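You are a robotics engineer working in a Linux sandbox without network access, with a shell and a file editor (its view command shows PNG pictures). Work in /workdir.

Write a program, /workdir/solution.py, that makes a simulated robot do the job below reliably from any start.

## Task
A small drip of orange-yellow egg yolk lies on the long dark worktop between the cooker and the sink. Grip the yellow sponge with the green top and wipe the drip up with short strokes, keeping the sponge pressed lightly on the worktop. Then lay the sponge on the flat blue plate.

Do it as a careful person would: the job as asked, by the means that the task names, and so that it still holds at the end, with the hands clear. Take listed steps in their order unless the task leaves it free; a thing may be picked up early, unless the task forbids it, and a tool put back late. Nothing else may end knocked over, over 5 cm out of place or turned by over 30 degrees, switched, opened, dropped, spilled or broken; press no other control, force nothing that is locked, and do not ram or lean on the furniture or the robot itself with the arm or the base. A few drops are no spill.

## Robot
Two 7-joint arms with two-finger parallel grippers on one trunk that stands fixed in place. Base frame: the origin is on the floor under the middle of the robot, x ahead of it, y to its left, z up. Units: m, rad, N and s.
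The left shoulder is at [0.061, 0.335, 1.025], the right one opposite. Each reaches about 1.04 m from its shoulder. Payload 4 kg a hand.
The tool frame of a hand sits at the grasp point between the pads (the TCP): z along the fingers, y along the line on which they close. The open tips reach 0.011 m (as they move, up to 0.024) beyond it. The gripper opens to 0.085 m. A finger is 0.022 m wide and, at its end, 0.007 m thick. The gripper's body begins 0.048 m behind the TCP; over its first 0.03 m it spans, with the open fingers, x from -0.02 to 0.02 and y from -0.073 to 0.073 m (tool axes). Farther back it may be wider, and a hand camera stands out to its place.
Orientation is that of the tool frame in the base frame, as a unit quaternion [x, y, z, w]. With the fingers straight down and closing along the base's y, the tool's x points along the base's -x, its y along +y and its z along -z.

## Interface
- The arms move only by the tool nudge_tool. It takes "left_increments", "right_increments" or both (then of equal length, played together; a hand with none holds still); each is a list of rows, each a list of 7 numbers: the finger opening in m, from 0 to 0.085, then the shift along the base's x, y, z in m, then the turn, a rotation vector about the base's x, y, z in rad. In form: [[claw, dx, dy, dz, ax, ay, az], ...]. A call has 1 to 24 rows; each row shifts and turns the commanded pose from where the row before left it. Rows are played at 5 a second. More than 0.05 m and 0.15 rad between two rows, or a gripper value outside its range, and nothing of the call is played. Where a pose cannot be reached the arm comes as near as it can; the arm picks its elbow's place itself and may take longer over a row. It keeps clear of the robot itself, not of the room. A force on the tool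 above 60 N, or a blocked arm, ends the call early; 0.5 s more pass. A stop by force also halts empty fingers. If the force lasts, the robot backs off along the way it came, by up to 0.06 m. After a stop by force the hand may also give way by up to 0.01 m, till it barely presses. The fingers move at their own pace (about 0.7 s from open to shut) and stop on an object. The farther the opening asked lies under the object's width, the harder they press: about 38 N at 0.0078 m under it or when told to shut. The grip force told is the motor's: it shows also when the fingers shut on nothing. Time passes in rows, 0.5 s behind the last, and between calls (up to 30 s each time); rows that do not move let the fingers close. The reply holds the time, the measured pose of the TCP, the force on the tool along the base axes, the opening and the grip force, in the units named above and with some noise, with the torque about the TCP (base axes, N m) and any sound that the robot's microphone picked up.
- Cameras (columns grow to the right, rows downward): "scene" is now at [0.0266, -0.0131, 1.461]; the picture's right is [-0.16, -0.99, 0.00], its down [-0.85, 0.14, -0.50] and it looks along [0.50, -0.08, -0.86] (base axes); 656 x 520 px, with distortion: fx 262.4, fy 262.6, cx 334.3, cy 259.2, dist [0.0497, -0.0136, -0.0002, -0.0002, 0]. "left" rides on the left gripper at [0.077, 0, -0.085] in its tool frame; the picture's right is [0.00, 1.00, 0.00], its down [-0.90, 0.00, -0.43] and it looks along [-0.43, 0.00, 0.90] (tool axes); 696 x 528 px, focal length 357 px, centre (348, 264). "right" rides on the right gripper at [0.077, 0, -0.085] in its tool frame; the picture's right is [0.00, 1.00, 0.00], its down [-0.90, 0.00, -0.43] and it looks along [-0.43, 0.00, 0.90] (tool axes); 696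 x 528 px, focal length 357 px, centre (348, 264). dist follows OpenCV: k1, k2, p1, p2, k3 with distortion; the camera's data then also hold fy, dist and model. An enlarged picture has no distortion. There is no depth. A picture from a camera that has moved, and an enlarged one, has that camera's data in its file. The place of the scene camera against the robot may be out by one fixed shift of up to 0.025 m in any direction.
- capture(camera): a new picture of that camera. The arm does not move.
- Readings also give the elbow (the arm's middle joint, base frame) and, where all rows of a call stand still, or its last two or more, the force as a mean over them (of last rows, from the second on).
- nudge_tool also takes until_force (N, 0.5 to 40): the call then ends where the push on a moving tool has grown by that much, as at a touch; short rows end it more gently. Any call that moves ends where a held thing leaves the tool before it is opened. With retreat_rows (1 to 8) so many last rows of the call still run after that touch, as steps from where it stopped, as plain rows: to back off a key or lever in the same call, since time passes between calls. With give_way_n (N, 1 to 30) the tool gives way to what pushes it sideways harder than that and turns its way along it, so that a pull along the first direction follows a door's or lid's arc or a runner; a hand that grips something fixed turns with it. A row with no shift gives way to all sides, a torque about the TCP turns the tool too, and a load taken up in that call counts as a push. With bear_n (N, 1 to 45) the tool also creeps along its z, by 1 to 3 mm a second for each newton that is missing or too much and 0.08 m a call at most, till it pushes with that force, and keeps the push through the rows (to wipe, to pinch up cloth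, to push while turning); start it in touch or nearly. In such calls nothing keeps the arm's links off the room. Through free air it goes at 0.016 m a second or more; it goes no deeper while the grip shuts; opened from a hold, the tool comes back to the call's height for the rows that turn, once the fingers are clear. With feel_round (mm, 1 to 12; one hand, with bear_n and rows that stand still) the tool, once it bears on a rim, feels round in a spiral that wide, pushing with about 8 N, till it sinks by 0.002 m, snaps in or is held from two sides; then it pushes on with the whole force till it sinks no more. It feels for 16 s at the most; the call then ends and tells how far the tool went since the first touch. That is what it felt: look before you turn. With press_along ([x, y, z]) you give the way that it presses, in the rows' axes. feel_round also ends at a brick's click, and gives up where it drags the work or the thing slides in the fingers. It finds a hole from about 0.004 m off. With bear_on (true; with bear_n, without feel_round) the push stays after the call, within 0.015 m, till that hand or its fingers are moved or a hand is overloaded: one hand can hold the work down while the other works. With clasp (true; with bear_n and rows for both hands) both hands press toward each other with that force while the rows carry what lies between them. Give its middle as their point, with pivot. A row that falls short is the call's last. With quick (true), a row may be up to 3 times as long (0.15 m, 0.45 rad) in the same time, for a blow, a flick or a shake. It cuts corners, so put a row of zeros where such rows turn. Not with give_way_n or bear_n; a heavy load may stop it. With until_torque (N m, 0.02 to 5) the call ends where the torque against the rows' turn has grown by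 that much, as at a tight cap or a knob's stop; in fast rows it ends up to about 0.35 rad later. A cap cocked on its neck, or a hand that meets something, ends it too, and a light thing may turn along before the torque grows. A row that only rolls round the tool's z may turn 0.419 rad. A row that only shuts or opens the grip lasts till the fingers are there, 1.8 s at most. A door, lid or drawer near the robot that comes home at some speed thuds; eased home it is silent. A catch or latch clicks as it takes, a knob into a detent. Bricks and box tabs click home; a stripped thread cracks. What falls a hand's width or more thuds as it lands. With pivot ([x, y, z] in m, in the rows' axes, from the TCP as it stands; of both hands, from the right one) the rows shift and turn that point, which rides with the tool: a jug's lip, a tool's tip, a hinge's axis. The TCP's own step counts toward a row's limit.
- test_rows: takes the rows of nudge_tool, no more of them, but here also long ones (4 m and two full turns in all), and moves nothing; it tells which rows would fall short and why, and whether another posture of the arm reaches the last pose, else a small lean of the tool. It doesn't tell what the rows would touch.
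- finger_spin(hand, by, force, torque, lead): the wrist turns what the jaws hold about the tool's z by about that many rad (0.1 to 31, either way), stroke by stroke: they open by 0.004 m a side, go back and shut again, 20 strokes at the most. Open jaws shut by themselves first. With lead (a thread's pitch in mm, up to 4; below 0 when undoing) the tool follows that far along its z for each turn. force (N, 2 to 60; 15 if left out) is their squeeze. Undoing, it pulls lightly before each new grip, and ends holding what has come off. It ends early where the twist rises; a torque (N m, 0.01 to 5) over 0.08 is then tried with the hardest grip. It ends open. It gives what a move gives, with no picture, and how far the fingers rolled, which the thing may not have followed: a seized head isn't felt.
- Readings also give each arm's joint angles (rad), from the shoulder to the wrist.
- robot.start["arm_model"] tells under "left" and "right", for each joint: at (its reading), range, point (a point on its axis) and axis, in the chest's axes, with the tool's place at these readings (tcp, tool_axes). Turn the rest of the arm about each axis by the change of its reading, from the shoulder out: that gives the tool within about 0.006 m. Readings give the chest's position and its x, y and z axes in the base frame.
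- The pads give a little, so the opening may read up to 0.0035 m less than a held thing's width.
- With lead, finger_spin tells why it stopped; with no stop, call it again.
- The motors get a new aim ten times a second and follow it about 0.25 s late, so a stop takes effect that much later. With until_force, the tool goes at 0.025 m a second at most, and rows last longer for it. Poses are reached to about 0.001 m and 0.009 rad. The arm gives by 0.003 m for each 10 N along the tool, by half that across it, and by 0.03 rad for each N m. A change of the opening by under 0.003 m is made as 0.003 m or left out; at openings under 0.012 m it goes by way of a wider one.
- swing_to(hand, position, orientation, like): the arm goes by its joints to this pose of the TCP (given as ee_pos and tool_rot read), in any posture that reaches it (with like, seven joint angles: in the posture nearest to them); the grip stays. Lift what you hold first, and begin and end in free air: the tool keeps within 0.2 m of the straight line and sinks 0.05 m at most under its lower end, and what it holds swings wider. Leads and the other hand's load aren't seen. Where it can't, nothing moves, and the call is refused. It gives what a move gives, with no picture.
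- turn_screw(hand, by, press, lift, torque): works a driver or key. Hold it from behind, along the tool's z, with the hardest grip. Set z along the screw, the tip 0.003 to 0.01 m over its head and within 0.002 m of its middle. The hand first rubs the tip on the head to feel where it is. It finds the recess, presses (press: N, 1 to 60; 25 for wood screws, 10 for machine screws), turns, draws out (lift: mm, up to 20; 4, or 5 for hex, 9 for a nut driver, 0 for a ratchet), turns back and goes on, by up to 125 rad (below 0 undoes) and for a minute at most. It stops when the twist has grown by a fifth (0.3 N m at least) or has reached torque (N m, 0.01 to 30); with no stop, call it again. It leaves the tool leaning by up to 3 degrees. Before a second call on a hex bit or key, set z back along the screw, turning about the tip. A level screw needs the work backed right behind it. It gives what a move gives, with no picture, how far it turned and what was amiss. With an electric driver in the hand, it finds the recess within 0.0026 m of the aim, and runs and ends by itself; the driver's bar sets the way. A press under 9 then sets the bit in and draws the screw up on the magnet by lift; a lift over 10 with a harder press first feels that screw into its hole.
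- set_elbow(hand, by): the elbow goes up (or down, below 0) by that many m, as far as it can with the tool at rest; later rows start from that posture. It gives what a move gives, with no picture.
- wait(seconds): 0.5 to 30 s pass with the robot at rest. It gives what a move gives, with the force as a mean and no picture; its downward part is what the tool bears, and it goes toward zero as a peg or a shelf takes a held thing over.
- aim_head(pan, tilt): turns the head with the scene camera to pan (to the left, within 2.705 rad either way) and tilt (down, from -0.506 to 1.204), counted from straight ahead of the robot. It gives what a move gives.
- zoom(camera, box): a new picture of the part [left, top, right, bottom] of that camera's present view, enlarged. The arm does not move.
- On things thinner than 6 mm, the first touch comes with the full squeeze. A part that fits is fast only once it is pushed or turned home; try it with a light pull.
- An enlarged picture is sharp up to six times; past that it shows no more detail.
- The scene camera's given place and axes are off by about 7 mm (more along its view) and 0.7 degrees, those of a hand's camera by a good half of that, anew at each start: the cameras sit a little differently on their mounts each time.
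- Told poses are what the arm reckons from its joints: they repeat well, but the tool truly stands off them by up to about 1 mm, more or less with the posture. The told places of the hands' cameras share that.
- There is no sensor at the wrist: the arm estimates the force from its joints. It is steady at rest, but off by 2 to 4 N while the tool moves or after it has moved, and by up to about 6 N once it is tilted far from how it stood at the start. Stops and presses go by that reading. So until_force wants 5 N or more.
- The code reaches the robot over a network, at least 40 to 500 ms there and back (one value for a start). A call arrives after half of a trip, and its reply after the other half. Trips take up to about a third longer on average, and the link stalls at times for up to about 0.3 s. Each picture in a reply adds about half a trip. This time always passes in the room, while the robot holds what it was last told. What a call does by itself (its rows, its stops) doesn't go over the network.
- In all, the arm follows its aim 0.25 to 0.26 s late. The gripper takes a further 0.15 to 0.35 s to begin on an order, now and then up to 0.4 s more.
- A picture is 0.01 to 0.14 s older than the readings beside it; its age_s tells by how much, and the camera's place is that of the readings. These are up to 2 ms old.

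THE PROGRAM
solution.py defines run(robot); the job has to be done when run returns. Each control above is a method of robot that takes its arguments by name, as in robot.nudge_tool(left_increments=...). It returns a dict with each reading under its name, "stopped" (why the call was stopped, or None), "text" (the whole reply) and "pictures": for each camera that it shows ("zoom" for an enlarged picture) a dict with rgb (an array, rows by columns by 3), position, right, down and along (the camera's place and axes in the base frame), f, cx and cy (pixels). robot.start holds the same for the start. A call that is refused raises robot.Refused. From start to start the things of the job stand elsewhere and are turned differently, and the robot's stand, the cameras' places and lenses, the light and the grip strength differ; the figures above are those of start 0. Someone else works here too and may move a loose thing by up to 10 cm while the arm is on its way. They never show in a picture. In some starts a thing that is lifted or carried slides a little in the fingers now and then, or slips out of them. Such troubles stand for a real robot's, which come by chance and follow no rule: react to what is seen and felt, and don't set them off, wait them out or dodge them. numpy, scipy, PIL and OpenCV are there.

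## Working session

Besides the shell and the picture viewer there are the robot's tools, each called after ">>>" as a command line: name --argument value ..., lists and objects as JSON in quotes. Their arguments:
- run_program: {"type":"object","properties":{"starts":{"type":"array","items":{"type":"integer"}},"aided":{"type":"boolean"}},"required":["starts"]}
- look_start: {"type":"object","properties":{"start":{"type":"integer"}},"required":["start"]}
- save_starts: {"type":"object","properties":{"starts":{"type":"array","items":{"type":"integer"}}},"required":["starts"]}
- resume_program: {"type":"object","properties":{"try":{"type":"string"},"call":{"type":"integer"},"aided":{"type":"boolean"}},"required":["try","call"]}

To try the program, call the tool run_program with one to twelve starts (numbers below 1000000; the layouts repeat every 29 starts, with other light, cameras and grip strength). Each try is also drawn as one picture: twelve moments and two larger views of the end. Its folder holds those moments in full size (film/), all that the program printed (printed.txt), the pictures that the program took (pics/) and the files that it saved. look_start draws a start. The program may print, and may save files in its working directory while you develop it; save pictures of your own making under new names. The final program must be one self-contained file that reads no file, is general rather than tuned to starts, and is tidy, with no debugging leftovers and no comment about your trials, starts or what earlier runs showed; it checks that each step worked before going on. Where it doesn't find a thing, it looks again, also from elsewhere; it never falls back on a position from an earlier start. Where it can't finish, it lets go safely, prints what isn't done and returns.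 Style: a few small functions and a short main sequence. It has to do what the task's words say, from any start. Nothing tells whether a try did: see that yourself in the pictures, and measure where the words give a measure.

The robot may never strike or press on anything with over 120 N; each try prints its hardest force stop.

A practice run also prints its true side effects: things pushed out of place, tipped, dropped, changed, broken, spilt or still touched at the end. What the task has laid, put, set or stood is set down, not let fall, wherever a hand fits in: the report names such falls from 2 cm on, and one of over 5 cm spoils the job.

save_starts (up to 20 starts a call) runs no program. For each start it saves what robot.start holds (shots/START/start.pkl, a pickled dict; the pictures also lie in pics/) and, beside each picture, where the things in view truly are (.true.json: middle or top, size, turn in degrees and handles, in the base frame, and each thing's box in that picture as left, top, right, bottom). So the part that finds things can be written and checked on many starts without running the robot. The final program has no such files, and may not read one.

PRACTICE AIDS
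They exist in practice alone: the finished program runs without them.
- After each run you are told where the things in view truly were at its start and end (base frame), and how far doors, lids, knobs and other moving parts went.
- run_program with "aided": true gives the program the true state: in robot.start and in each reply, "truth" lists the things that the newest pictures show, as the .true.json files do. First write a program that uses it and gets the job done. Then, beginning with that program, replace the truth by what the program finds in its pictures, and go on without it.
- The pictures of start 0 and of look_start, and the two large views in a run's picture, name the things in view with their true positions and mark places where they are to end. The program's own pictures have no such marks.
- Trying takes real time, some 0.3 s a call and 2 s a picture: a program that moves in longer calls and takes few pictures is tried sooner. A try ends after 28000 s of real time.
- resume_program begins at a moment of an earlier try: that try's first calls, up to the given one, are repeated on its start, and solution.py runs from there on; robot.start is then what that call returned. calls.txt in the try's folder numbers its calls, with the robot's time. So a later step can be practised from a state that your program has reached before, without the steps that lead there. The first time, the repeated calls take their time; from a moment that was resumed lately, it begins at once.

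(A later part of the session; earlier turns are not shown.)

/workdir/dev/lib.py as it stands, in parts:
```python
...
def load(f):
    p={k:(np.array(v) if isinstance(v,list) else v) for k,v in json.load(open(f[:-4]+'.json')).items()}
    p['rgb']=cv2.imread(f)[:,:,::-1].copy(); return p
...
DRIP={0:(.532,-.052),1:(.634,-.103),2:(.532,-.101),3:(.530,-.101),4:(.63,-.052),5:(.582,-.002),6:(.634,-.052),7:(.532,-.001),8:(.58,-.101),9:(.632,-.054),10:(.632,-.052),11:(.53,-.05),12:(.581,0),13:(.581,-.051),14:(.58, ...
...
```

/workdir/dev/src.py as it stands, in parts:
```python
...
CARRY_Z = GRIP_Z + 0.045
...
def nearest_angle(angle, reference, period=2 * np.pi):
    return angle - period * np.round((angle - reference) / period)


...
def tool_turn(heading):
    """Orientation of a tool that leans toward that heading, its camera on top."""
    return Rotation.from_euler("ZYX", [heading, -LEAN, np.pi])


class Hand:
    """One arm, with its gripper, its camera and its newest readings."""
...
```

View /workdir/dev/m0.png

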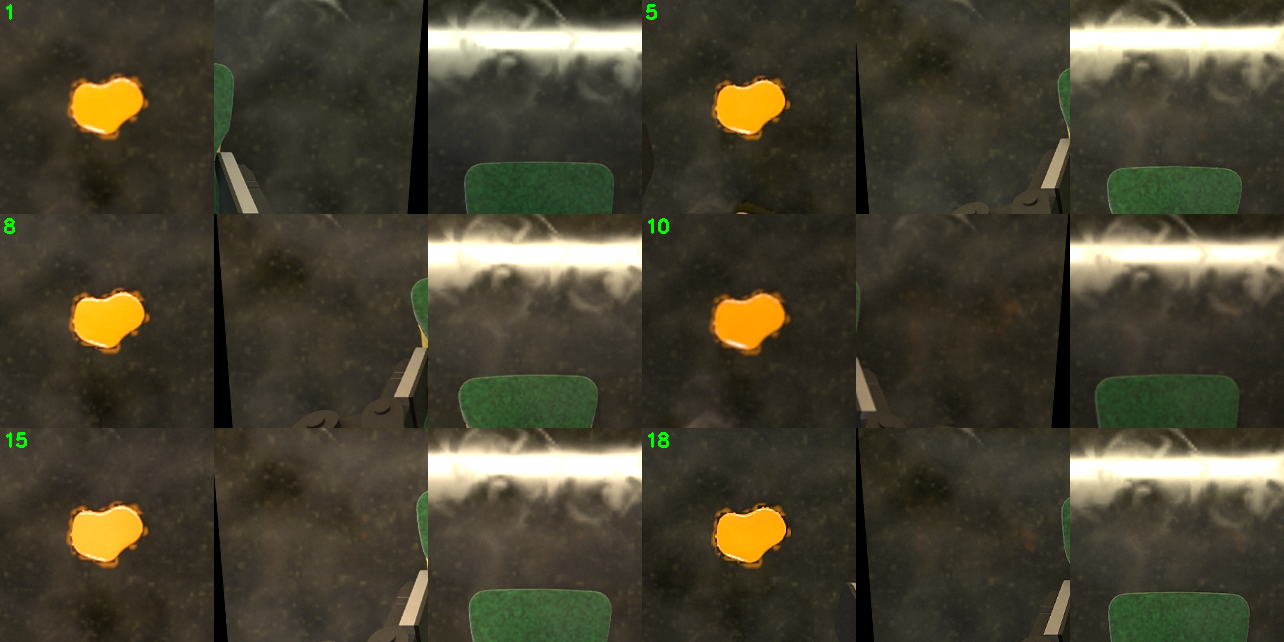

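```bash
cd /workdir && cat dev/src.py
```

```text
"""Wipe a drip of egg yolk off the worktop with the sponge, then lay the sponge on the blue plate.

The hands work leaning away from their shoulders: that lengthens their reach and makes their
cameras look straight down. A hand's pose is thus a point and a heading (the way it leans).
"""
from contextlib import suppress

import cv2
import numpy as np
from scipy.spatial.transform import Rotation

WORKTOP = 0.914                        # height of the worktop
SPONGE = (0.09, 0.06, 0.032)           # length, width, thickness
PLATE_RADIUS, PLATE_RIM = 0.1, 0.02
GRIP_Z = WORKTOP + SPONGE[2]           # TCP height for a grip that leaves the sole free
LOWEST_Z = GRIP_Z - 0.008              # the fingertips come down to the worktop here
CARRY_Z = GRIP_Z + 0.045
LOOK_Z = GRIP_Z + 0.11
PARK_Z = GRIP_Z + 0.18
LEAN = np.radians(30)
OPEN, SQUEEZE = 0.085, 0.047
HELD = 1.5                             # N of grip that tell a full hand from an empty one
PRESS = 4.5                            # N on the worktop while wiping
SPRING = 1000.0                        # N/m of sponge and arm together
STROKE = 0.04
LANES = (0.0, 0.0, 0.014, -0.014, 0.0)
ATTEMPTS = 7

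GREEN = ((37, 50, 9), (80, 255, 140))     # bounds of hue, saturation and chroma
BLUE = ((102, 40, 12), (126, 190, 140))
ORANGE = ((8, 112, 62), (24, 255, 255))   # yolk, but wood and crust as well
YOLK = ((12, 152, 115), (22, 255, 255))
THIN_YOLK = ((8, 125, 72), (22, 255, 255))
MAP_CORNER, MAP_SIZE, MM = np.array([0.25, -0.8]), (600, 1600), 0.001


class Setback(Exception):
    """A step did not work; the job is taken up again with a fresh look."""


def direction(heading):
    return np.array([np.cos(heading), np.sin(heading)])


def nearest_angle(angle, reference, period=2 * np.pi):
    return angle - period * np.round((angle - reference) / period)


# ---------------------------------------------------------------- seeing

def overhead(picture, z):
    """The picture as a map of the level plane at height z: hue, saturation and chroma for each mm."""
    lens = np.array([[picture["f"], 0, picture["cx"]],
                     [0, picture.get("fy", picture["f"]), picture["cy"]], [0, 0, 1]])
    rgb = np.ascontiguousarray(picture["rgb"])
    if picture.get("dist") is not None:
        rgb = cv2.undistort(rgb, lens, np.asarray(picture["dist"], float))
    axes = np.array([picture["right"], picture["down"], picture["along"]])
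    plane = np.c_[[MM, 0, 0], [0, MM, 0], np.r_[MAP_CORNER, z] - picture["position"]]
    flat = cv2.warpPerspective(rgb, lens @ axes @ plane, MAP_SIZE,
                               flags=cv2.INTER_LINEAR | cv2.WARP_INVERSE_MAP)
    return np.dstack([cv2.cvtColor(flat, cv2.COLOR_RGB2HSV)[..., :2], np.ptp(flat, axis=2)])


def outlines(colours, colour, mend=cv2.MORPH_OPEN, size=5):
    """Outlines of the map's patches of that colour."""
    mask = cv2.morphologyEx(cv2.inRange(colours, *colour), mend, np.ones((size, size), np.uint8))
    return cv2.findContours(mask, cv2.RETR_EXTERNAL, cv2.CHAIN_APPROX_NONE)[0]


def see_sponge(picture, z=GRIP_Z):
    """Middle and long-axis heading of the green top, taken to lie at height z, or None."""
    best, least = None, 0.5
    for outline in outlines(overhead(picture, z), GREEN):
        middle, (a, b), turn = cv2.minAreaRect(outline)
        misfit = (abs(max(a, b) * MM / SPONGE[0] - 1) + abs(min(a, b) * MM / SPONGE[1] - 1)
                  + 1 - cv2.contourArea(outline) / max(a * b, 1))
        if misfit < least:
            heading = np.radians(turn if a > b else turn + 90)
            best, least = (MAP_CORNER + MM * np.array(middle), heading), misfit
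    return best


def see_plate(picture):
    """Middle of the plate-sized circle that is most blue inside and least outside, or None."""
    blue = cv2.inRange(overhead(picture, WORKTOP + PLATE_RIM), *BLUE).astype(np.float32) / 255
    beyond_rim = np.hypot(*np.mgrid[-115:116, -115:116]) - PLATE_RADIUS / MM
    inside, outside = abs(beyond_rim + 5) < 5, abs(beyond_rim - 5) < 5
    share = cv2.filter2D(blue, -1, inside / inside.sum() - outside / outside.sum(),
                         borderType=cv2.BORDER_CONSTANT)
    _, best, _, middle = cv2.minMaxLoc(share)
    return MAP_CORNER + MM * np.array(middle) if best > 0.2 else None


def orange_patches(picture, colour, widest):
    """For each small orange patch, its points of that colour, but for the sponge's own sides."""
    colours = overhead(picture, WORKTOP)
    matching = cv2.inRange(colours, *colour)
    for top in outlines(colours, GREEN, size=15):
        cv2.drawContours(matching, [cv2.convexHull(top)], 0, 0, cv2.FILLED)
        cv2.drawContours(matching, [cv2.convexHull(top)], 0, 0, 16)
    for outline in outlines(colours, ORANGE, cv2.MORPH_CLOSE, 13):
        x, y, w, h = cv2.boundingRect(outline)
        if max(w, h) * MM < widest and x + w < MAP_SIZE[0]:
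            yield MAP_CORNER + MM * (np.argwhere(matching[y:y + h, x:x + w])[:, ::-1] + (x, y))


def see_drip(picture):
    """Middle of the largest patch of yolk, or None."""
    drip = max(orange_patches(picture, YOLK, 0.08), key=len, default=[])
    return (drip.min(axis=0) + drip.max(axis=0)) / 2 if len(drip) > 150 else None


def see_yolk(picture, spot):
    """The points of all the yolk around the spot, down to single specks."""
    points = np.vstack([np.empty((0, 2)), *orange_patches(picture, THIN_YOLK, 0.11)])
    return points[np.linalg.norm(points - spot, axis=1) < 0.085]


# ---------------------------------------------------------------- moving

def tool_turn(heading):
    """Orientation of a tool that leans toward that heading, its camera on top."""
    return Rotation.from_euler("ZYX", [heading, -LEAN, np.pi])


class Hand:
    """One arm, with its gripper, its camera and its newest readings."""

    def __init__(self, robot, side):
        self.robot, self.side, self.reply, self.claw = robot, side, robot.start, OPEN
        self.outward = 1 if side == "left" else -1
        model = robot.start["arm_model"][side]
        shoulder, elbow, wrist = np.array(model["point"])[[1, 3, 5]]
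        self.shoulder = shoulder + robot.start["chest position"]
        self.span = np.linalg.norm(elbow - shoulder) + np.linalg.norm(wrist - elbow) - 0.025
        self.length = np.linalg.norm(model["tcp"] - wrist)

    def read(self, name):
        return np.array(self.reply[f"{self.side}_{name}"])

    def pose(self):
        """The TCP's place and the tool's heading."""
        closing = Rotation.from_quat(self.read("tool_rot")).apply([0, 1, 0])
        return self.read("ee_pos"), np.arctan2(closing[0], -closing[1])

    def bearing(self, xy):
        return np.arctan2(xy[1] - self.shoulder[1], xy[0] - self.shoulder[0])

    def reaches(self, xy, heading=None):
        bearing = self.bearing(xy)
        heading = bearing if heading is None else nearest_angle(heading, bearing, np.pi)
        wrist = np.r_[xy, CARRY_Z] - tool_turn(heading).apply([0, 0, self.length])
        return np.linalg.norm(wrist - self.shoulder) < self.span

    def look(self):
        return self.robot.capture(camera=self.side)["pictures"][self.side]

    def play(self, steps, **options):
        """Play steps (a shift, maybe with a turn); True if they ended at a touch that was asked for."""
        rows = [[self.claw, *map(float, step), 0.0, 0.0, 0.0][:7] for step in steps]
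        for first in range(0, len(rows), 24):
            increments = {f"{self.side}_increments": rows[first:first + 24]}
            self.reply = self.robot.nudge_tool(**increments, **options)
            stopped = self.reply["stopped"]
            if stopped and options and "as much as was asked" in stopped:
                return True
            if stopped:
                raise Setback(f"the {self.side} hand {stopped}")
        return False

    def go(self, xy, z, heading=None):
        """Move in a straight line, turning the way that keeps the wrist off its stop."""
        (start, now), target = self.pose(), np.r_[xy, z]
        wound = -self.outward * self.read("joint angles")[6]
        now = nearest_angle(now, self.bearing(start) + wound)
        heading = now if heading is None else nearest_angle(heading, self.bearing(target))
        offset = (tool_turn(now).inv() * Rotation.from_quat(self.read("tool_rot"))).as_rotvec()
        angle = np.hypot(heading - now, np.linalg.norm(offset))
        count = int(max(np.linalg.norm(target - start) / 0.03, angle / 0.12)) + 1
        turns = [tool_turn(now + t * (heading - now)) * Rotation.from_rotvec((1 - t) * offset)
                 for t in np.linspace(0, 1, count + 1)]
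        self.play([[*(target - start) / count, *(b * a.inv()).as_rotvec()]
                   for a, b in zip(turns, turns[1:])])
        if np.linalg.norm(self.read("ee_pos") - target) > 0.012:
            raise Setback(f"the {self.side} hand fell short of {target.round(3)}")

    def rise(self, z):
        place = self.read("ee_pos")
        if place[2] < z - 0.005:
            self.go(place[:2], z)

    def lower(self, z):
        """Go down gently to z at the lowest; True if something was touched on the way."""
        depth, unloaded = self.read("ee_pos")[2] - z, self.read("contact_force")[2]
        count = int(abs(depth) / 0.004) + 1
        stopped = self.play([[0, 0, -depth / count]] * count, until_force=5)
        return stopped or self.read("contact_force")[2] - unloaded > 3.5

    def grip(self, opening):
        self.claw = opening
        self.play([[0, 0, 0]] * 3)

    def holds(self):
        """Whether the shut fingers press on something; a weak reading is taken once more."""
        if self.claw < OPEN and self.read("finger_force") < HELD:
            self.reply = self.robot.wait(seconds=1.0)
        return self.claw < OPEN and self.read("finger_force") >= HELD

    def park(self):
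        """Draw back up and out to the side, clear of the work and of the head's view."""
        self.rise(CARRY_Z + 0.01)
        place, heading = self.pose()
        if place[2] < LOOK_Z - 0.005:
            self.go(place[:2] - 0.04 * direction(heading), LOOK_Z)
        rest = np.array([0.4, 0.55 * self.outward])
        if np.linalg.norm(place[:2] - rest) > 0.02:
            self.go(rest, PARK_Z, self.bearing(rest))


# ---------------------------------------------------------------- the steps

def views(robot, hands):
    """Pictures of the worktop from one place after another."""
    yield robot.capture(camera="scene")["pictures"]["scene"]
    for pan in (0.45, -0.45, 0.0):
        robot.aim_head(pan=pan, tilt=0.9)
        yield robot.capture(camera="scene")["pictures"]["scene"]
    for hand in hands:
        for x, y in ((0.48, 0.4), (0.52, 0.15), (0.5, -0.08)):
            hand.go([x, y * hand.outward], PARK_Z, 0.0)
            yield hand.look()
        hand.park()


def survey(robot, hands, seers):
    """Look until each named thing has been seen; return their places by name."""
    found = dict.fromkeys(seers)
    for picture in views(robot, hands):
        found = {name: seers[name](picture) if place is None else place for name, place in found.items()}
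        missing = [name for name, place in found.items() if place is None]
        if not missing:
            for hand in hands:
                hand.park()
            return found
    raise Setback("cannot see the " + " or the ".join(missing))


def locate_drip(hand, guess):
    """The drip's place, from straight above it or else from nearby."""
    for shift in ([-0.03, 0.0], [-0.08, 0.06 * hand.outward]):
        hand.go(guess + shift, LOOK_Z, 0.0)
        spot = see_drip(hand.look())
        if spot is not None:
            return spot
    raise Setback("the drip does not show from close by")


def sponge_offset(hand, picture):
    """Check that the sponge sits well in the hand; return its middle as seen from the TCP."""
    place, heading = hand.pose()
    sponge = see_sponge(picture, place[2] - 0.005)
    if not hand.holds() or sponge is None:
        raise Setback("the sponge is not held properly")
    offset = sponge[0] - place[:2]
    if np.linalg.norm(offset) > 0.025 or abs(np.sin(sponge[1] - heading)) > 0.35:
        raise Setback("the sponge has slid in the fingers")
    return offset


def pick_up(hand, sponge, plate):
    """Grip the sponge across its width, looking again at each stage; return where it lay."""
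    middle, heading = sponge[0], nearest_angle(sponge[1], hand.bearing(sponge[0]), np.pi)
    raised = np.interp(np.linalg.norm(middle - plate), [0.03, 0.08, 0.12, 0.15], [0.006, 0.014, 0.01, 0])
    hand.go(middle - 0.03 * direction(heading), LOOK_Z, heading)
    for _ in range(8):
        sponge = see_sponge(hand.look(), GRIP_Z + raised)
        if sponge is None:
            raise Setback("the sponge is not where it was")
        place, now = hand.pose()
        heading = nearest_angle(sponge[1], now, np.pi)
        aim = sponge[0] - 0.004 * direction(heading)
        miss = np.linalg.norm(aim - place[:2]) + 0.03 * abs(heading - now)
        if place[2] < GRIP_Z + raised + 0.01 and miss < 0.01:
            hand.grip(SQUEEZE)
            hand.rise(CARRY_Z)
            sponge_offset(hand, hand.look())
            return aim, heading
        if abs(place[2] - CARRY_Z - raised) < 0.01 and miss < 0.006:
            hand.lower(GRIP_Z + raised)
        else:
            hand.rise(CARRY_Z + raised)
            hand.go(aim, CARRY_Z + raised, heading)
    raise Setback("the fingers did not get round the sponge")


def touch_down(hand, xy, heading):
    """Bring the held sponge down at xy; return the force reading with it still in the air."""
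    hand.go(xy, CARRY_Z, heading)
    hand.go(xy, CARRY_Z - 0.015)
    unloaded = hand.read("contact_force")[2]
    if not hand.lower(LOWEST_Z):
        raise Setback("the sponge touched nothing on the way down")
    return unloaded


def scrub(hand, xy):
    """Short strokes over xy in lanes side by side, keeping up a light press."""
    unloaded = touch_down(hand, xy, 0.0)
    if hand.read("ee_pos")[2] > GRIP_Z + 0.02:
        raise Setback("the sponge does not come down on the worktop")
    there_and_back = [[sign * STROKE / 4, 0, 0] for sign in (1, 1, -1, -1, -1, -1, 1, 1)]
    for shift in np.diff(LANES, prepend=0.0):
        lack = PRESS - (hand.read("contact_force")[2] - unloaded)
        room = max(hand.read("ee_pos")[2] - LOWEST_Z - 0.003, 0)
        sink = np.clip(lack / SPRING, -0.002, min(0.003, room))
        hand.play([[0, 0, -sink], [0, shift, 0]] + there_and_back * 2)
        if not hand.holds():
            raise Setback("the sponge came out of the fingers")
    hand.rise(CARRY_Z)


def inspect(hand, spot):
    """Look past the held sponge, from two sides if need be; return the yolk and the sponge's offset."""
    for back, aside in ((0.04, 0.115), (0.11, 0.0)):
        hand.go(spot + [-back, aside * hand.outward], CARRY_Z, 0.0)
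        picture = hand.look()
        yolk, offset = see_yolk(picture, spot), sponge_offset(hand, picture)
        if len(yolk):
            break
    return yolk, offset


def wipe_up(hand, spot, begun):
    """Wipe (once at least, unless begun before) until no yolk shows; True if it came to that."""
    yolk, offset = inspect(hand, spot)
    for _ in range(6):
        if begun and not len(yolk):
            break
        scrub(hand, (np.median(yolk, axis=0) if len(yolk) else spot) - offset)
        begun = True
        yolk, offset = inspect(hand, spot)
    return not len(yolk)


def lay_on_plate(hand, plate):
    """Set the sponge down in the middle of the plate, let go, and see that it lies there."""
    heading = hand.bearing(plate)
    aim = plate - 0.03 * direction(heading)
    for _ in range(5):
        if not hand.reaches(plate, heading):
            raise Setback("the plate is beyond this hand's reach")
        hand.go(aim, CARRY_Z, heading)
        picture = hand.look()
        plate = see_plate(picture)
        if plate is None:
            raise Setback("the plate is not where it was")
        aim = plate - sponge_offset(hand, picture)
        if np.linalg.norm(aim - hand.read("ee_pos")[:2]) < 0.01:
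            break
    touch_down(hand, aim, heading)
    hand.grip(OPEN)
    hand.rise(CARRY_Z + 0.01)
    hand.go(aim - 0.04 * direction(heading), LOOK_Z)
    picture = hand.look()
    sponge, plate = see_sponge(picture, GRIP_Z + 0.006), see_plate(picture)
    if sponge is None or plate is None or np.linalg.norm(sponge[0] - plate) > 0.03:
        raise Setback("the sponge does not lie in the middle of the plate")


def let_go(hand, rest):
    """Set down what the hand holds, at the free place `rest` if it can, open it and draw back."""
    regardless = suppress(Setback, hand.robot.Refused)
    with regardless:
        if rest is not None and hand.holds() and hand.reaches(*rest):
            hand.rise(CARRY_Z)
            hand.go(rest[0], CARRY_Z, nearest_angle(rest[1], hand.bearing(rest[0]), np.pi))
    with regardless:
        if hand.holds():
            hand.lower(LOWEST_Z)
    with regardless:
        if hand.claw < OPEN:
            hand.grip(OPEN)
    with regardless:
        hand.park()


def run(robot):
    hands = [Hand(robot, "right"), Hand(robot, "left")]
    spot, rest, wiped, laid = None, None, False, False
    for _ in range(ATTEMPTS):
        for hand in hands:
            let_go(hand, rest)
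        try:
            seers = {"sponge": see_sponge, "plate": see_plate}
            seen = survey(robot, hands, seers if spot is not None else {**seers, "drip": see_drip})
            hand = max(hands, key=lambda h: (h.reaches(*seen["sponge"]), h.reaches(seen["plate"])))
            if spot is None:
                spot = locate_drip(hand, seen["drip"])
            found_at = pick_up(hand, seen["sponge"], seen["plate"])
            rest = rest or found_at
            wiped = wipe_up(hand, spot, wiped)
            rest = (spot, 0.0) if wiped else rest
            lay_on_plate(hand, seen["plate"])
            laid = True
            break
        except (Setback, robot.Refused) as trouble:
            print("Taking the job up again:", trouble)
    for hand in hands:
        let_go(hand, rest)
    print("The drip is wiped up." if wiped else "Not done: the drip is not wiped up.")
    print("The sponge lies on the plate." if laid else "Not done: the sponge is not on the plate.")
```

```bash
cd /workdir && cat dev/shim.py && cat dev/clean.py && cat dev/t1.py && cat dev/lib.py && cat dev/pm.py && ls runs
```

```text
_run = run
class _Log:
    def __init__(s, r): s._r = r; s.start = r.start; s.Refused = r.Refused
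    def __getattr__(s, n):
        f = getattr(s._r, n)
        def g(**k):
            import sys
            r = f(**k)
            fr = sys._getframe(1); names = []
            while fr and len(names) < 4 and fr.f_code.co_name != 'run':
                if fr.f_code.co_name != 'play': names.append(fr.f_code.co_name)
                fr = fr.f_back
            tag = '<'.join(names)
            if n == 'nudge_tool':
                h = 'left' if 'left_increments' in k else 'right'
                print('  %5.1f %s %s p%s F%s w%s g%s j%s %s' % (r['time_s'], h[0], tag, r[h+'_ee_pos'], r[h+'_contact_force'], r[h+'_gripper_width'], r[h+'_finger_force'], [round(x,1) for x in r[h+'_joint angles']], (r['stopped'] or '')[:75]))
                extra = [l for l in r['text'].split('\n') if not l.startswith(('left', 'right', 'time_s', 'chest', 'head', 'stopped'))]
                if extra: print('     TEXT', extra)
            else: print('        ', n, k, tag)
            return r
        return g
def run(robot): _run(_Log(robot))
"""clean.py RUN: the drip's spot, from above, before wiping and in the last two inspections of each try."""
import sys,re
from lib import *
from mont import mont
import src
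from src import *
def rgbmap(p,c,r=75):
    lens=np.array([[p['f'],0,p['cx']],[0,p['f'],p['cy']],[0,0,1]]); ax=np.array([p['right'],p['down'],p['along']]); k=0.0007
    pl=np.c_[[0,-k,0],[-k,0,0],np.r_[c+r*.001,WORKTOP]-p['position']]
    return cv2.warpPerspective(p['rgb'],lens@ax@pl,(int(2*r*.001/k),)*2,flags=cv2.INTER_LINEAR|cv2.WARP_INVERSE_MAP)[:,:,::-1].copy()
ims=[]
for d in sorted(glob.glob(f'runs/{sys.argv[1]}_*'),key=lambda d:int(d.split('start')[1])):
    s=int(d.split('start')[1]); P=[load(f) for f in sorted(glob.glob(d+'/pics/*.png')) if '/000_' not in f and 'scene' not in f]
    first=next(p for p in P if see_drip(p) is not None); c=see_drip(first)
    near=lambda p,o: abs(p['position'][0]-c[0]-o[0])<.015 and abs(abs(p['position'][1]-c[1])-o[1])<.015 and abs(p['right'][0])<.05 and p['position'][2]<1.12
    a=[p for p in P if near(p,(-.016,.115))]; b=[p for p in P if near(p,(-.086,0))]
    row=[rgbmap(p,c) for p in (first,a[-1] if a else first,b[-1] if b else first)]
    row=[np.clip(r*1.3,0,255).astype('u1') for r in row]
    cv2.putText(row[0],str(s),(3,18),0,.6,(0,255,0),2); ims+=row
    print(s,'spot',c.round(3),'inspections',len(a),'yolk px',[len(see_yolk(p,c)) for p in a],[len(see_yolk(p,c)) for p in b])
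cv2.imwrite('dev/m0.png',mont(ims,6))
import pickle,os,json,numpy as np,time
from src import *
class R: pass
bad=0; D={}
for s in sorted(map(int,os.listdir('shots'))):
    d=pickle.load(open(f'shots/{s}/start.pkl','rb'))
    T={x['name']:x for c in('scene','left','right') for x in json.load(open(f'shots/{s}/pics/000_{c}.true.json'))['things']}
    c=np.array(T['sponge']['corners'])[:,:2]; e=max([c[1]-c[0],c[2]-c[1]],key=np.linalg.norm); th=np.arctan2(e[1],e[0])
    o=[]
    for c in('scene','right','left'):
        p=d['pictures'][c]; a=see_sponge(p); b=see_plate(p); y=see_drip(p)
        o.append(c[0]+': '+('   -  ' if a is None else '%2.0f/%3.0f'%(1e3*np.linalg.norm(a[0]-T['sponge']['centre'][:2]),np.degrees(nearest_angle(a[1]-th,0,np.pi))))+(' - ' if b is None else ' %2.0f'%(1e3*np.linalg.norm(b-T['side plate']['centre'][:2])))+(' -           ' if y is None else ' %.3f,%6.3f'%tuple(y)))
    r=R(); r.start=d; H=[Hand(r,'right'),Hand(r,'left')]
    k=[(h.reaches(T['sponge']['centre'][:2],th),h.reaches(T['side plate']['centre'][:2])) for h in H]
    w=[nearest_angle(h.pose()[1]-h.bearing(h.pose()[0]),-h.outward*h.read('joint angles')[6])+h.outward*h.read('joint angles')[6] for h in H]
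    print(s,' | '.join(o),np.array(k,int).ravel(),np.round(w,1))
print(T.get('pasta bowl'))
import json,cv2,numpy as np,pickle,os,glob
def load(f):
    p={k:(np.array(v) if isinstance(v,list) else v) for k,v in json.load(open(f[:-4]+'.json')).items()}
    p['rgb']=cv2.imread(f)[:,:,::-1].copy(); return p
def truth(s):
    d={}
    for k in (s%29,s%29+29,s%29+2900):
        for c in('scene','left','right'):
            f=f'shots/{k}/pics/000_{c}.true.json'
            if os.path.exists(f): d.update({x['name']:x for x in json.load(open(f))['things']})
    return d
DRIP={0:(.532,-.052),1:(.634,-.103),2:(.532,-.101),3:(.530,-.101),4:(.63,-.052),5:(.582,-.002),6:(.634,-.052),7:(.532,-.001),8:(.58,-.101),9:(.632,-.054),10:(.632,-.052),11:(.53,-.05),12:(.581,0),13:(.581,-.051),14:(.58,-.048),15:(.581,-.053),16:(.582,-.051),17:(.581,-.002),18:(.631,-.049),19:(.634,-.053)}
def allpics():
    for f in sorted(glob.glob('shots/*/pics/*.png')): yield int(f.split('/')[1]),f
    for f in sorted(glob.glob('runs/*/pics/*.png')):
        if '/000_' not in f and 'zoom' not in f: yield int(f.split('/')[1].split('start')[1]),f
import sys,glob,cv2,os
from mont import mont
# pm.py cols scale run/name ...
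cols,sc=int(sys.argv[1]),float(sys.argv[2]); ims=[]
for a in sys.argv[3:]:
    run,ns=a.split('/')
    for n in ns.split(','):
      for f in sorted(glob.glob(f'runs/{run}/pics/{n}*.png')):
        im=cv2.imread(f); s=696/im.shape[1]; im=cv2.resize(im,None,fx=s,fy=s)[:528]
        cv2.putText(im,run.split('start')[1]+'/'+os.path.basename(f)[:-4],(5,25),0,0.9,(0,255,0),2); ims.append(im)
cv2.imwrite('dev/m0.png',mont(ims,cols,sc))
002_start0
005_start1
005_start10
005_start18
005_start2
006_start1
006_start10
006_start15
006_start18
006_start5
006_start8
```

```bash
cd /workdir && cp dev/src.py dev/src_v2.py && cat > dev/t7.py <<'E'
import pickle,os,json,numpy as np
from src import *
from lib import DRIP
class R: pass
def margin(h,xy,heading=None):
    bearing = h.bearing(xy)
    heading = bearing if heading is None else nearest_angle(heading, bearing, np.pi)
    wrist = np.r_[xy, CARRY_Z] - tool_turn(heading).apply([0, 0, h.length])
    return h.span-np.linalg.norm(wrist - h.shoulder)
for s in sorted(map(int,os.listdir('shots')))[:40]:
    d=pickle.load(open(f'shots/{s}/start.pkl','rb'))
    T={x['name']:x for c in('scene','left','right') for x in json.load(open(f'shots/{s}/pics/000_{c}.true.json'))['things']}
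    c=np.array(T['sponge']['corners'])[:,:2]; e=max([c[1]-c[0],c[2]-c[1]],key=np.linalg.norm); th=np.arctan2(e[1],e[0])
    r=R(); r.start=d; H=[Hand(r,'right'),Hand(r,'left')]
    sp=np.array(T['sponge']['centre'][:2]); pl=np.array(T['side plate']['centre'][:2]); dr=np.array(DRIP[s%29])
    print(s,sp.round(2),int(np.degrees(th)%180),pl.round(2),dr.round(2),' R',[round(margin(H[0],*a),3) for a in((sp,th),(pl,),(dr+[.04,0],0.))],' L',[round(margin(H[1],*a),3) for a in((sp,th),(pl,),(dr+[.04,0],0.))])
E
python3 dev/t7.py
```

```text
0 [ 0.47 -0.32] 34 [0.49 0.14] [ 0.53 -0.05]  R [np.float64(0.341), np.float64(0.17), np.float64(0.199)]  L [np.float64(-0.098), np.float64(0.315), np.float64(0.134)]
1 [ 0.66 -0.3 ] 93 [0.6  0.29] [ 0.63 -0.1 ]  R [np.float64(0.049), np.float64(-0.005), np.float64(0.144)]  L [np.float64(-0.083), np.float64(0.256), np.float64(0.034)]
2 [ 0.42 -0.08] 100 [0.46 0.14] [ 0.53 -0.1 ]  R [np.float64(0.244), np.float64(0.188), np.float64(0.224)]  L [np.float64(0.225), np.float64(0.34), np.float64(0.102)]
3 [ 0.43 -0.22] 134 [0.48 0.34] [ 0.53 -0.1 ]  R [np.float64(0.292), np.float64(0.025), np.float64(0.223)]  L [np.float64(0.141), np.float64(0.36), np.float64(0.102)]
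4 [ 0.52 -0.19] 148 [0.57 0.28] [ 0.63 -0.05]  R [np.float64(0.247), np.float64(0.02), np.float64(0.124)]  L [np.float64(0.107), np.float64(0.28), np.float64(0.067)]
5 [ 0.46 -0.02] 68 [0.55 0.27] [ 0.58 -0.  ]  R [np.float64(0.264), np.float64(0.046), np.float64(0.137)]  L [np.float64(0.158), np.float64(0.3), np.float64(0.134)]
6 [ 0.58 -0.36] 158 [0.57 0.17] [ 0.63 -0.05]  R [np.float64(0.274), np.float64(0.109), np.float64(0.13)]  L [np.float64(-0.065), np.float64(0.262), np.float64(0.066)]
7 [ 0.55 -0.26] 150 [0.46 0.26] [ 0.53 -0.  ]  R [np.float64(0.257), np.float64(0.097), np.float64(0.167)]  L [np.float64(0.041), np.float64(0.365), np.float64(0.169)]
8 [ 0.56 -0.4 ] 160 [0.55 0.34] [ 0.58 -0.1 ]  R [np.float64(0.282), np.float64(-0.006), np.float64(0.184)]  L [np.float64(-0.093), np.float64(0.303), np.float64(0.072)]
9 [ 0.54 -0.27] 22 [0.58 0.26] [ 0.63 -0.05]  R [np.float64(0.297), np.float64(0.034), np.float64(0.122)]  L [np.float64(-0.067), np.float64(0.273), np.float64(0.065)]
10 [ 0.62 -0.22] 141 [0.58 0.36] [ 0.63 -0.05]  R [np.float64(0.171), np.float64(-0.049), np.float64(0.121)]  L [np.float64(0.037), np.float64(0.271), np.float64(0.067)]
11 [ 0.56 -0.25] 97 [0.47 0.21] [ 0.53 -0.05]  R [np.float64(0.136), np.float64(0.137), np.float64(0.201)]  L [np.float64(0.021), np.float64(0.352), np.float64(0.137)]
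12 [ 0.47 -0.19] 54 [0.52 0.46] [0.58 0.  ]  R [np.float64(0.31), np.float64(-0.094), np.float64(0.134)]  L [np.float64(0.032), np.float64(0.312), np.float64(0.139)]
13 [ 0.52 -0.23] 134 [0.52 0.16] [ 0.58 -0.05]  R [np.float64(0.241), np.float64(0.144), np.float64(0.164)]  L [np.float64(0.092), np.float64(0.301), np.float64(0.103)]
14 [ 0.46 -0.26] 85 [0.56 0.42] [ 0.58 -0.05]  R [np.float64(0.253), np.float64(-0.07), np.float64(0.162)]  L [np.float64(0.061), np.float64(0.287), np.float64(0.104)]
15 [ 0.57 -0.37] 53 [0.54 0.31] [ 0.58 -0.05]  R [np.float64(0.203), np.float64(0.02), np.float64(0.163)]  L [np.float64(-0.159), np.float64(0.311), np.float64(0.104)]
16 [ 0.5  -0.15] 88 [0.5 0.2] [ 0.58 -0.05]  R [np.float64(0.214), np.float64(0.12), np.float64(0.16)]  L [np.float64(0.109), np.float64(0.322), np.float64(0.101)]
17 [ 0.49 -0.34] 105 [0.51 0.26] [ 0.58 -0.  ]  R [np.float64(0.231), np.float64(0.069), np.float64(0.135)]  L [np.float64(0.016), np.float64(0.328), np.float64(0.135)]
18 [ 0.63 -0.2 ] 171 [0.6  0.14] [ 0.63 -0.05]  R [np.float64(0.204), np.float64(0.097), np.float64(0.125)]  L [np.float64(0.012), np.float64(0.231), np.float64(0.071)]
19 [ 0.56 -0.22] 73 [0.57 0.27] [ 0.63 -0.05]  R [np.float64(0.189), np.float64(0.031), np.float64(0.121)]  L [np.float64(-0.012), np.float64(0.281), np.float64(0.067)]
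29 [ 0.47 -0.32] 34 [0.49 0.14] [ 0.53 -0.05]  R [np.float64(0.341), np.float64(0.171), np.float64(0.2)]  L [np.float64(-0.096), np.float64(0.317), np.float64(0.136)]
30 [ 0.66 -0.3 ] 93 [0.6  0.29] [ 0.63 -0.1 ]  R [np.float64(0.047), np.float64(-0.006), np.float64(0.142)]  L [np.float64(-0.081), np.float64(0.258), np.float64(0.036)]
31 [ 0.42 -0.08] 100 [0.46 0.14] [ 0.53 -0.1 ]  R [np.float64(0.245), np.float64(0.19), np.float64(0.225)]  L [np.float64(0.221), np.float64(0.336), np.float64(0.099)]
32 [ 0.43 -0.22] 134 [0.48 0.34] [ 0.53 -0.1 ]  R [np.float64(0.293), np.float64(0.025), np.float64(0.224)]  L [np.float64(0.141), np.float64(0.359), np.float64(0.102)]
33 [ 0.52 -0.19] 148 [0.57 0.28] [ 0.63 -0.05]  R [np.float64(0.247), np.float64(0.02), np.float64(0.124)]  L [np.float64(0.11), np.float64(0.283), np.float64(0.071)]
34 [ 0.46 -0.02] 68 [0.55 0.27] [ 0.58 -0.  ]  R [np.float64(0.262), np.float64(0.045), np.float64(0.135)]  L [np.float64(0.153), np.float64(0.296), np.float64(0.13)]
35 [ 0.58 -0.36] 159 [0.57 0.17] [ 0.63 -0.05]  R [np.float64(0.267), np.float64(0.099), np.float64(0.12)]  L [np.float64(-0.066), np.float64(0.261), np.float64(0.065)]
36 [ 0.55 -0.26] 150 [0.46 0.26] [ 0.53 -0.  ]  R [np.float64(0.255), np.float64(0.097), np.float64(0.166)]  L [np.float64(0.04), np.float64(0.363), np.float64(0.167)]
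37 [ 0.56 -0.4 ] 160 [0.55 0.34] [ 0.58 -0.1 ]  R [np.float64(0.283), np.float64(-0.006), np.float64(0.185)]  L [np.float64(-0.095), np.float64(0.3), np.float64(0.07)]
38 [ 0.54 -0.27] 22 [0.58 0.26] [ 0.63 -0.05]  R [np.float64(0.302), np.float64(0.038), np.float64(0.127)]  L [np.float64(-0.065), np.float64(0.276), np.float64(0.068)]
39 [ 0.62 -0.22] 141 [0.58 0.36] [ 0.63 -0.05]  R [np.float64(0.176), np.float64(-0.045), np.float64(0.126)]  L [np.float64(0.036), np.float64(0.269), np.float64(0.065)]
40 [ 0.56 -0.25] 97 [0.47 0.21] [ 0.53 -0.05]  R [np.float64(0.132), np.float64(0.133), np.float64(0.197)]  L [np.float64(0.02), np.float64(0.351), np.float64(0.136)]
41 [ 0.47 -0.19] 54 [0.52 0.46] [0.58 0.  ]  R [np.float64(0.313), np.float64(-0.092), np.float64(0.136)]  L [np.float64(0.026), np.float64(0.309), np.float64(0.133)]
42 [ 0.52 -0.23] 134 [0.52 0.16] [ 0.58 -0.05]  R [np.float64(0.24), np.float64(0.144), np.float64(0.164)]  L [np.float64(0.094), np.float64(0.303), np.float64(0.104)]
43 [ 0.46 -0.26] 85 [0.56 0.42] [ 0.58 -0.05]  R [np.float64(0.254), np.float64(-0.069), np.float64(0.164)]  L [np.float64(0.062), np.float64(0.29), np.float64(0.105)]
44 [ 0.57 -0.37] 53 [0.54 0.31] [ 0.58 -0.05]  R [np.float64(0.201), np.float64(0.019), np.float64(0.161)]  L [np.float64(-0.16), np.float64(0.31), np.float64(0.102)]
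45 [ 0.5  -0.15] 88 [0.5 0.2] [ 0.58 -0.05]  R [np.float64(0.214), np.float64(0.12), np.float64(0.16)]  L [np.float64(0.11), np.float64(0.323), np.float64(0.102)]
46 [ 0.49 -0.34] 105 [0.51 0.26] [ 0.58 -0.  ]  R [np.float64(0.233), np.float64(0.072), np.float64(0.138)]  L [np.float64(0.015), np.float64(0.326), np.float64(0.133)]
47 [ 0.63 -0.2 ] 171 [0.6  0.14] [ 0.63 -0.05]  R [np.float64(0.2), np.float64(0.093), np.float64(0.122)]  L [np.float64(0.011), np.float64(0.229), np.float64(0.07)]
48 [ 0.56 -0.22] 73 [0.57 0.27] [ 0.63 -0.05]  R [np.float64(0.193), np.float64(0.035), np.float64(0.125)]  L [np.float64(-0.012), np.float64(0.281), np.float64(0.067)]
```

```bash
cd /workdir && python3 dev/clean.py 006 && cat runs/006_start10/printed.txt | cut -c1-170 | head -80
```

```text
1 spot [ 0.631 -0.096] inspections 4 yolk px [1653, 6, 0, 0] [0, 0]
5 spot [0.582 0.   ] inspections 2 yolk px [1543, 0] [0]
8 spot [ 0.581 -0.097] inspections 9 yolk px [1682, 5, 0, 0, 0, 0, 0, 0, 0] [0, 0, 0, 0, 0, 0, 0]
10 spot [ 0.63  -0.047] inspections 2 yolk px [1585, 0] [0]
15 spot [ 0.578 -0.053] inspections 2 yolk px [1776, 0] [0]
18 spot [ 0.624 -0.052] inspections 2 yolk px [1567, 0] [0]
    5.0 r go<park<let_go p[0.4001, -0.5497, 1.1267] F[-1.0, -0.5, 0.3] w0.0853 g0.0 j[-0.5, -0.1, 0.1, 1.9, 0.0, 0.9, -0.0] 
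   10.4 l go<park<let_go p[0.4014, 0.4663, 1.1346] F[-1.0, -1.4, 0.9] w0.0853 g0.0 j[-0.5, -0.1, 0.2, 1.7, -0.3, 1.3, 1.1] 
   12.6 l go<park<let_go p[0.4002, 0.5487, 1.1278] F[-0.5, -0.2, 1.6] w0.0853 g0.1 j[-0.6, -0.1, -0.0, 1.9, -0.0, 0.9, 0.0] 
         capture {'camera': 'scene'} views<survey
   18.1 l go<locate_drip p[0.6262, -0.0431, 1.0545] F[0.3, -0.4, 1.6] w0.0853 g0.0 j[0.4, 0.7, -0.7, 1.1, 0.9, 1.2, -1.1] 
         capture {'camera': 'left'} look<locate_drip
   20.1 l go<pick_up p[0.6153, -0.1913, 1.0555] F[-0.6, -0.6, 0.7] w0.0853 g0.1 j[0.5, 0.9, -0.9, 0.8, 0.8, 1.2, -0.4] 
         capture {'camera': 'left'} look<pick_up
   21.7 l go<pick_up p[0.6149, -0.2122, 0.9924] F[-0.6, -0.1, 2.9] w0.0853 g0.0 j[0.5, 1.0, -0.8, 0.9, 0.9, 1.1, -0.5] 
         capture {'camera': 'left'} look<pick_up
   25.0 l lower<pick_up p[0.6151, -0.2117, 0.9445] F[0.7, -2.0, 2.4] w0.0853 g0.1 j[0.5, 1.0, -0.8, 1.0, 0.9, 0.9, -0.6] 
         capture {'camera': 'left'} look<pick_up
   27.0 l grip<pick_up p[0.6145, -0.2122, 0.9476] F[0.2, -1.4, 5.0] w0.0489 g5.2 j[0.5, 1.0, -0.8, 1.0, 0.9, 0.9, -0.6] 
   28.0 l go<rise<pick_up p[0.6152, -0.2116, 0.988] F[-0.8, -1.1, 0.9] w0.0483 g4.0 j[0.5, 1.0, -0.9, 0.9, 0.9, 1.1, -0.5] 
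         capture {'camera': 'left'} look<pick_up
   31.0 l go<inspect<wipe_up p[0.5894, 0.0679, 0.9915] F[-1.7, -2.4, 1.3] w0.0483 g4.8 j[0.2, 0.5, -0.7, 1.6, 0.9, 0.9, -1.2] 
         capture {'camera': 'left'} look<inspect<wipe_up
   32.9 l go<touch_down<scrub<wipe_up p[0.6215, -0.0491, 0.9903] F[-2.7, -1.0, 0.7] w0.0483 g4.4 j[0.4, 0.7, -0.6, 1.2, 0.9, 1.1, -1.2] 
   33.7 l go<touch_down<scrub<wipe_up p[0.6215, -0.0507, 0.977] F[-0.2, -0.4, 1.6] w0.0483 g4.7 j[0.4, 0.8, -0.6, 1.2, 0.9, 1.1, -1.3] 
   36.4 l lower<touch_down<scrub<wipe_up p[0.6224, -0.0507, 0.9475] F[-0.6, 1.0, 3.2] w0.0483 g5.8 j[0.4, 0.8, -0.6, 1.3, 1.0, 1.0, -1.3] stopped in row 10 (left hand): t
   40.6 l scrub<wipe_up p[0.6206, -0.0508, 0.9462] F[-4.4, -0.4, 4.9] w0.0489 g5.4 j[0.5, 0.8, -0.6, 1.3, 1.0, 1.0, -1.3] 
   44.8 l scrub<wipe_up p[0.621, -0.0508, 0.9452] F[-3.6, -1.2, 6.2] w0.0489 g5.5 j[0.5, 0.8, -0.6, 1.3, 1.0, 1.0, -1.3] 
   49.1 l scrub<wipe_up p[0.6205, -0.0369, 0.9449] F[-1.4, 1.4, 6.2] w0.0489 g5.6 j[0.4, 0.8, -0.6, 1.3, 1.0, 1.0, -1.3] 
   53.3 l scrub<wipe_up p[0.6209, -0.065, 0.9448] F[-3.1, -0.1, 5.7] w0.0489 g6.6 j[0.5, 0.8, -0.6, 1.3, 1.0, 1.0, -1.3] 
   57.5 l scrub<wipe_up p[0.6212, -0.0512, 0.9449] F[-3.7, -0.5, 6.0] w0.0489 g5.7 j[0.5, 0.8, -0.6, 1.3, 1.0, 1.0, -1.3] 
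   58.5 l go<rise<scrub<wipe_up p[0.6215, -0.0499, 0.9881] F[-1.0, 0.5, 1.4] w0.0483 g4.5 j[0.4, 0.7, -0.6, 1.2, 0.9, 1.1, -1.2] 
   60.1 l go<inspect<wipe_up p[0.5896, 0.0687, 0.9914] F[-0.6, 0.2, 0.7] w0.0483 g4.8 j[0.2, 0.5, -0.7, 1.6, 0.9, 0.9, -1.2] 
         capture {'camera': 'left'} look<inspect<wipe_up
   62.1 l go<inspect<wipe_up p[0.5193, -0.047, 0.9907] F[-0.9, 0.1, 0.5] w0.0483 g4.7 j[0.5, 0.6, -0.6, 1.5, 0.9, 1.0, -1.4] 
         capture {'camera': 'left'} look<inspect<wipe_up
   66.0 l go<lay_on_plate p[0.5814, 0.3727, 0.9904] F[-2.9, -1.5, 0.9] w0.0483 g4.6 j[-0.7, 0.4, -0.8, 1.9, 0.6, 0.5, -0.5] 
         capture {'camera': 'left'} look<lay_on_plate
   67.1 l go<touch_down<lay_on_plate p[0.5767, 0.3646, 0.9914] F[-0.5, -0.1, 2.1] w0.0483 g4.6 j[-0.7, 0.3, -0.8, 1.9, 0.6, 0.5, -0.5] 
   68.0 l go<touch_down<lay_on_plate p[0.5763, 0.3652, 0.976] F[0.6, -1.2, 3.5] w0.0483 g4.5 j[-0.6, 0.4, -0.7, 1.9, 0.6, 0.5, -0.5] 
   70.4 l lower<touch_down<lay_on_plate p[0.5769, 0.3648, 0.9522] F[-0.1, 0.2, 4.2] w0.0489 g5.5 j[-0.6, 0.4, -0.6, 2.0, 0.7, 0.4, -0.6] stopped in row 9 (left hand): the
   72.2 l grip<lay_on_plate p[0.5763, 0.3651, 0.9507] F[-1.1, -0.8, 0.7] w0.0853 g0.1 j[-0.6, 0.4, -0.6, 2.0, 0.7, 0.4, -0.6] 
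   73.3 l go<rise<lay_on_plate p[0.5757, 0.3654, 1.0016] F[-1.8, 1.6, 1.5] w0.0853 g0.1 j[-0.7, 0.3, -0.8, 1.9, 0.5, 0.6, -0.5] 
   74.6 l go<lay_on_plate p[0.537, 0.3627, 1.056] F[-0.7, 0.7, 0.6] w0.0853 g0.0 j[-0.9, 0.2, -0.9, 1.9, 0.3, 0.7, -0.2] 
         capture {'camera': 'left'} look<lay_on_plate
   77.3 l go<park<let_go p[0.4, 0.5492, 1.1257] F[-0.2, -0.4, -0.5] w0.0853 g0.1 j[-1.3, -0.2, -0.6, 1.9, -0.2, 0.9, 0.2] 
The drip is wiped up.
The sponge lies on the plate.
```

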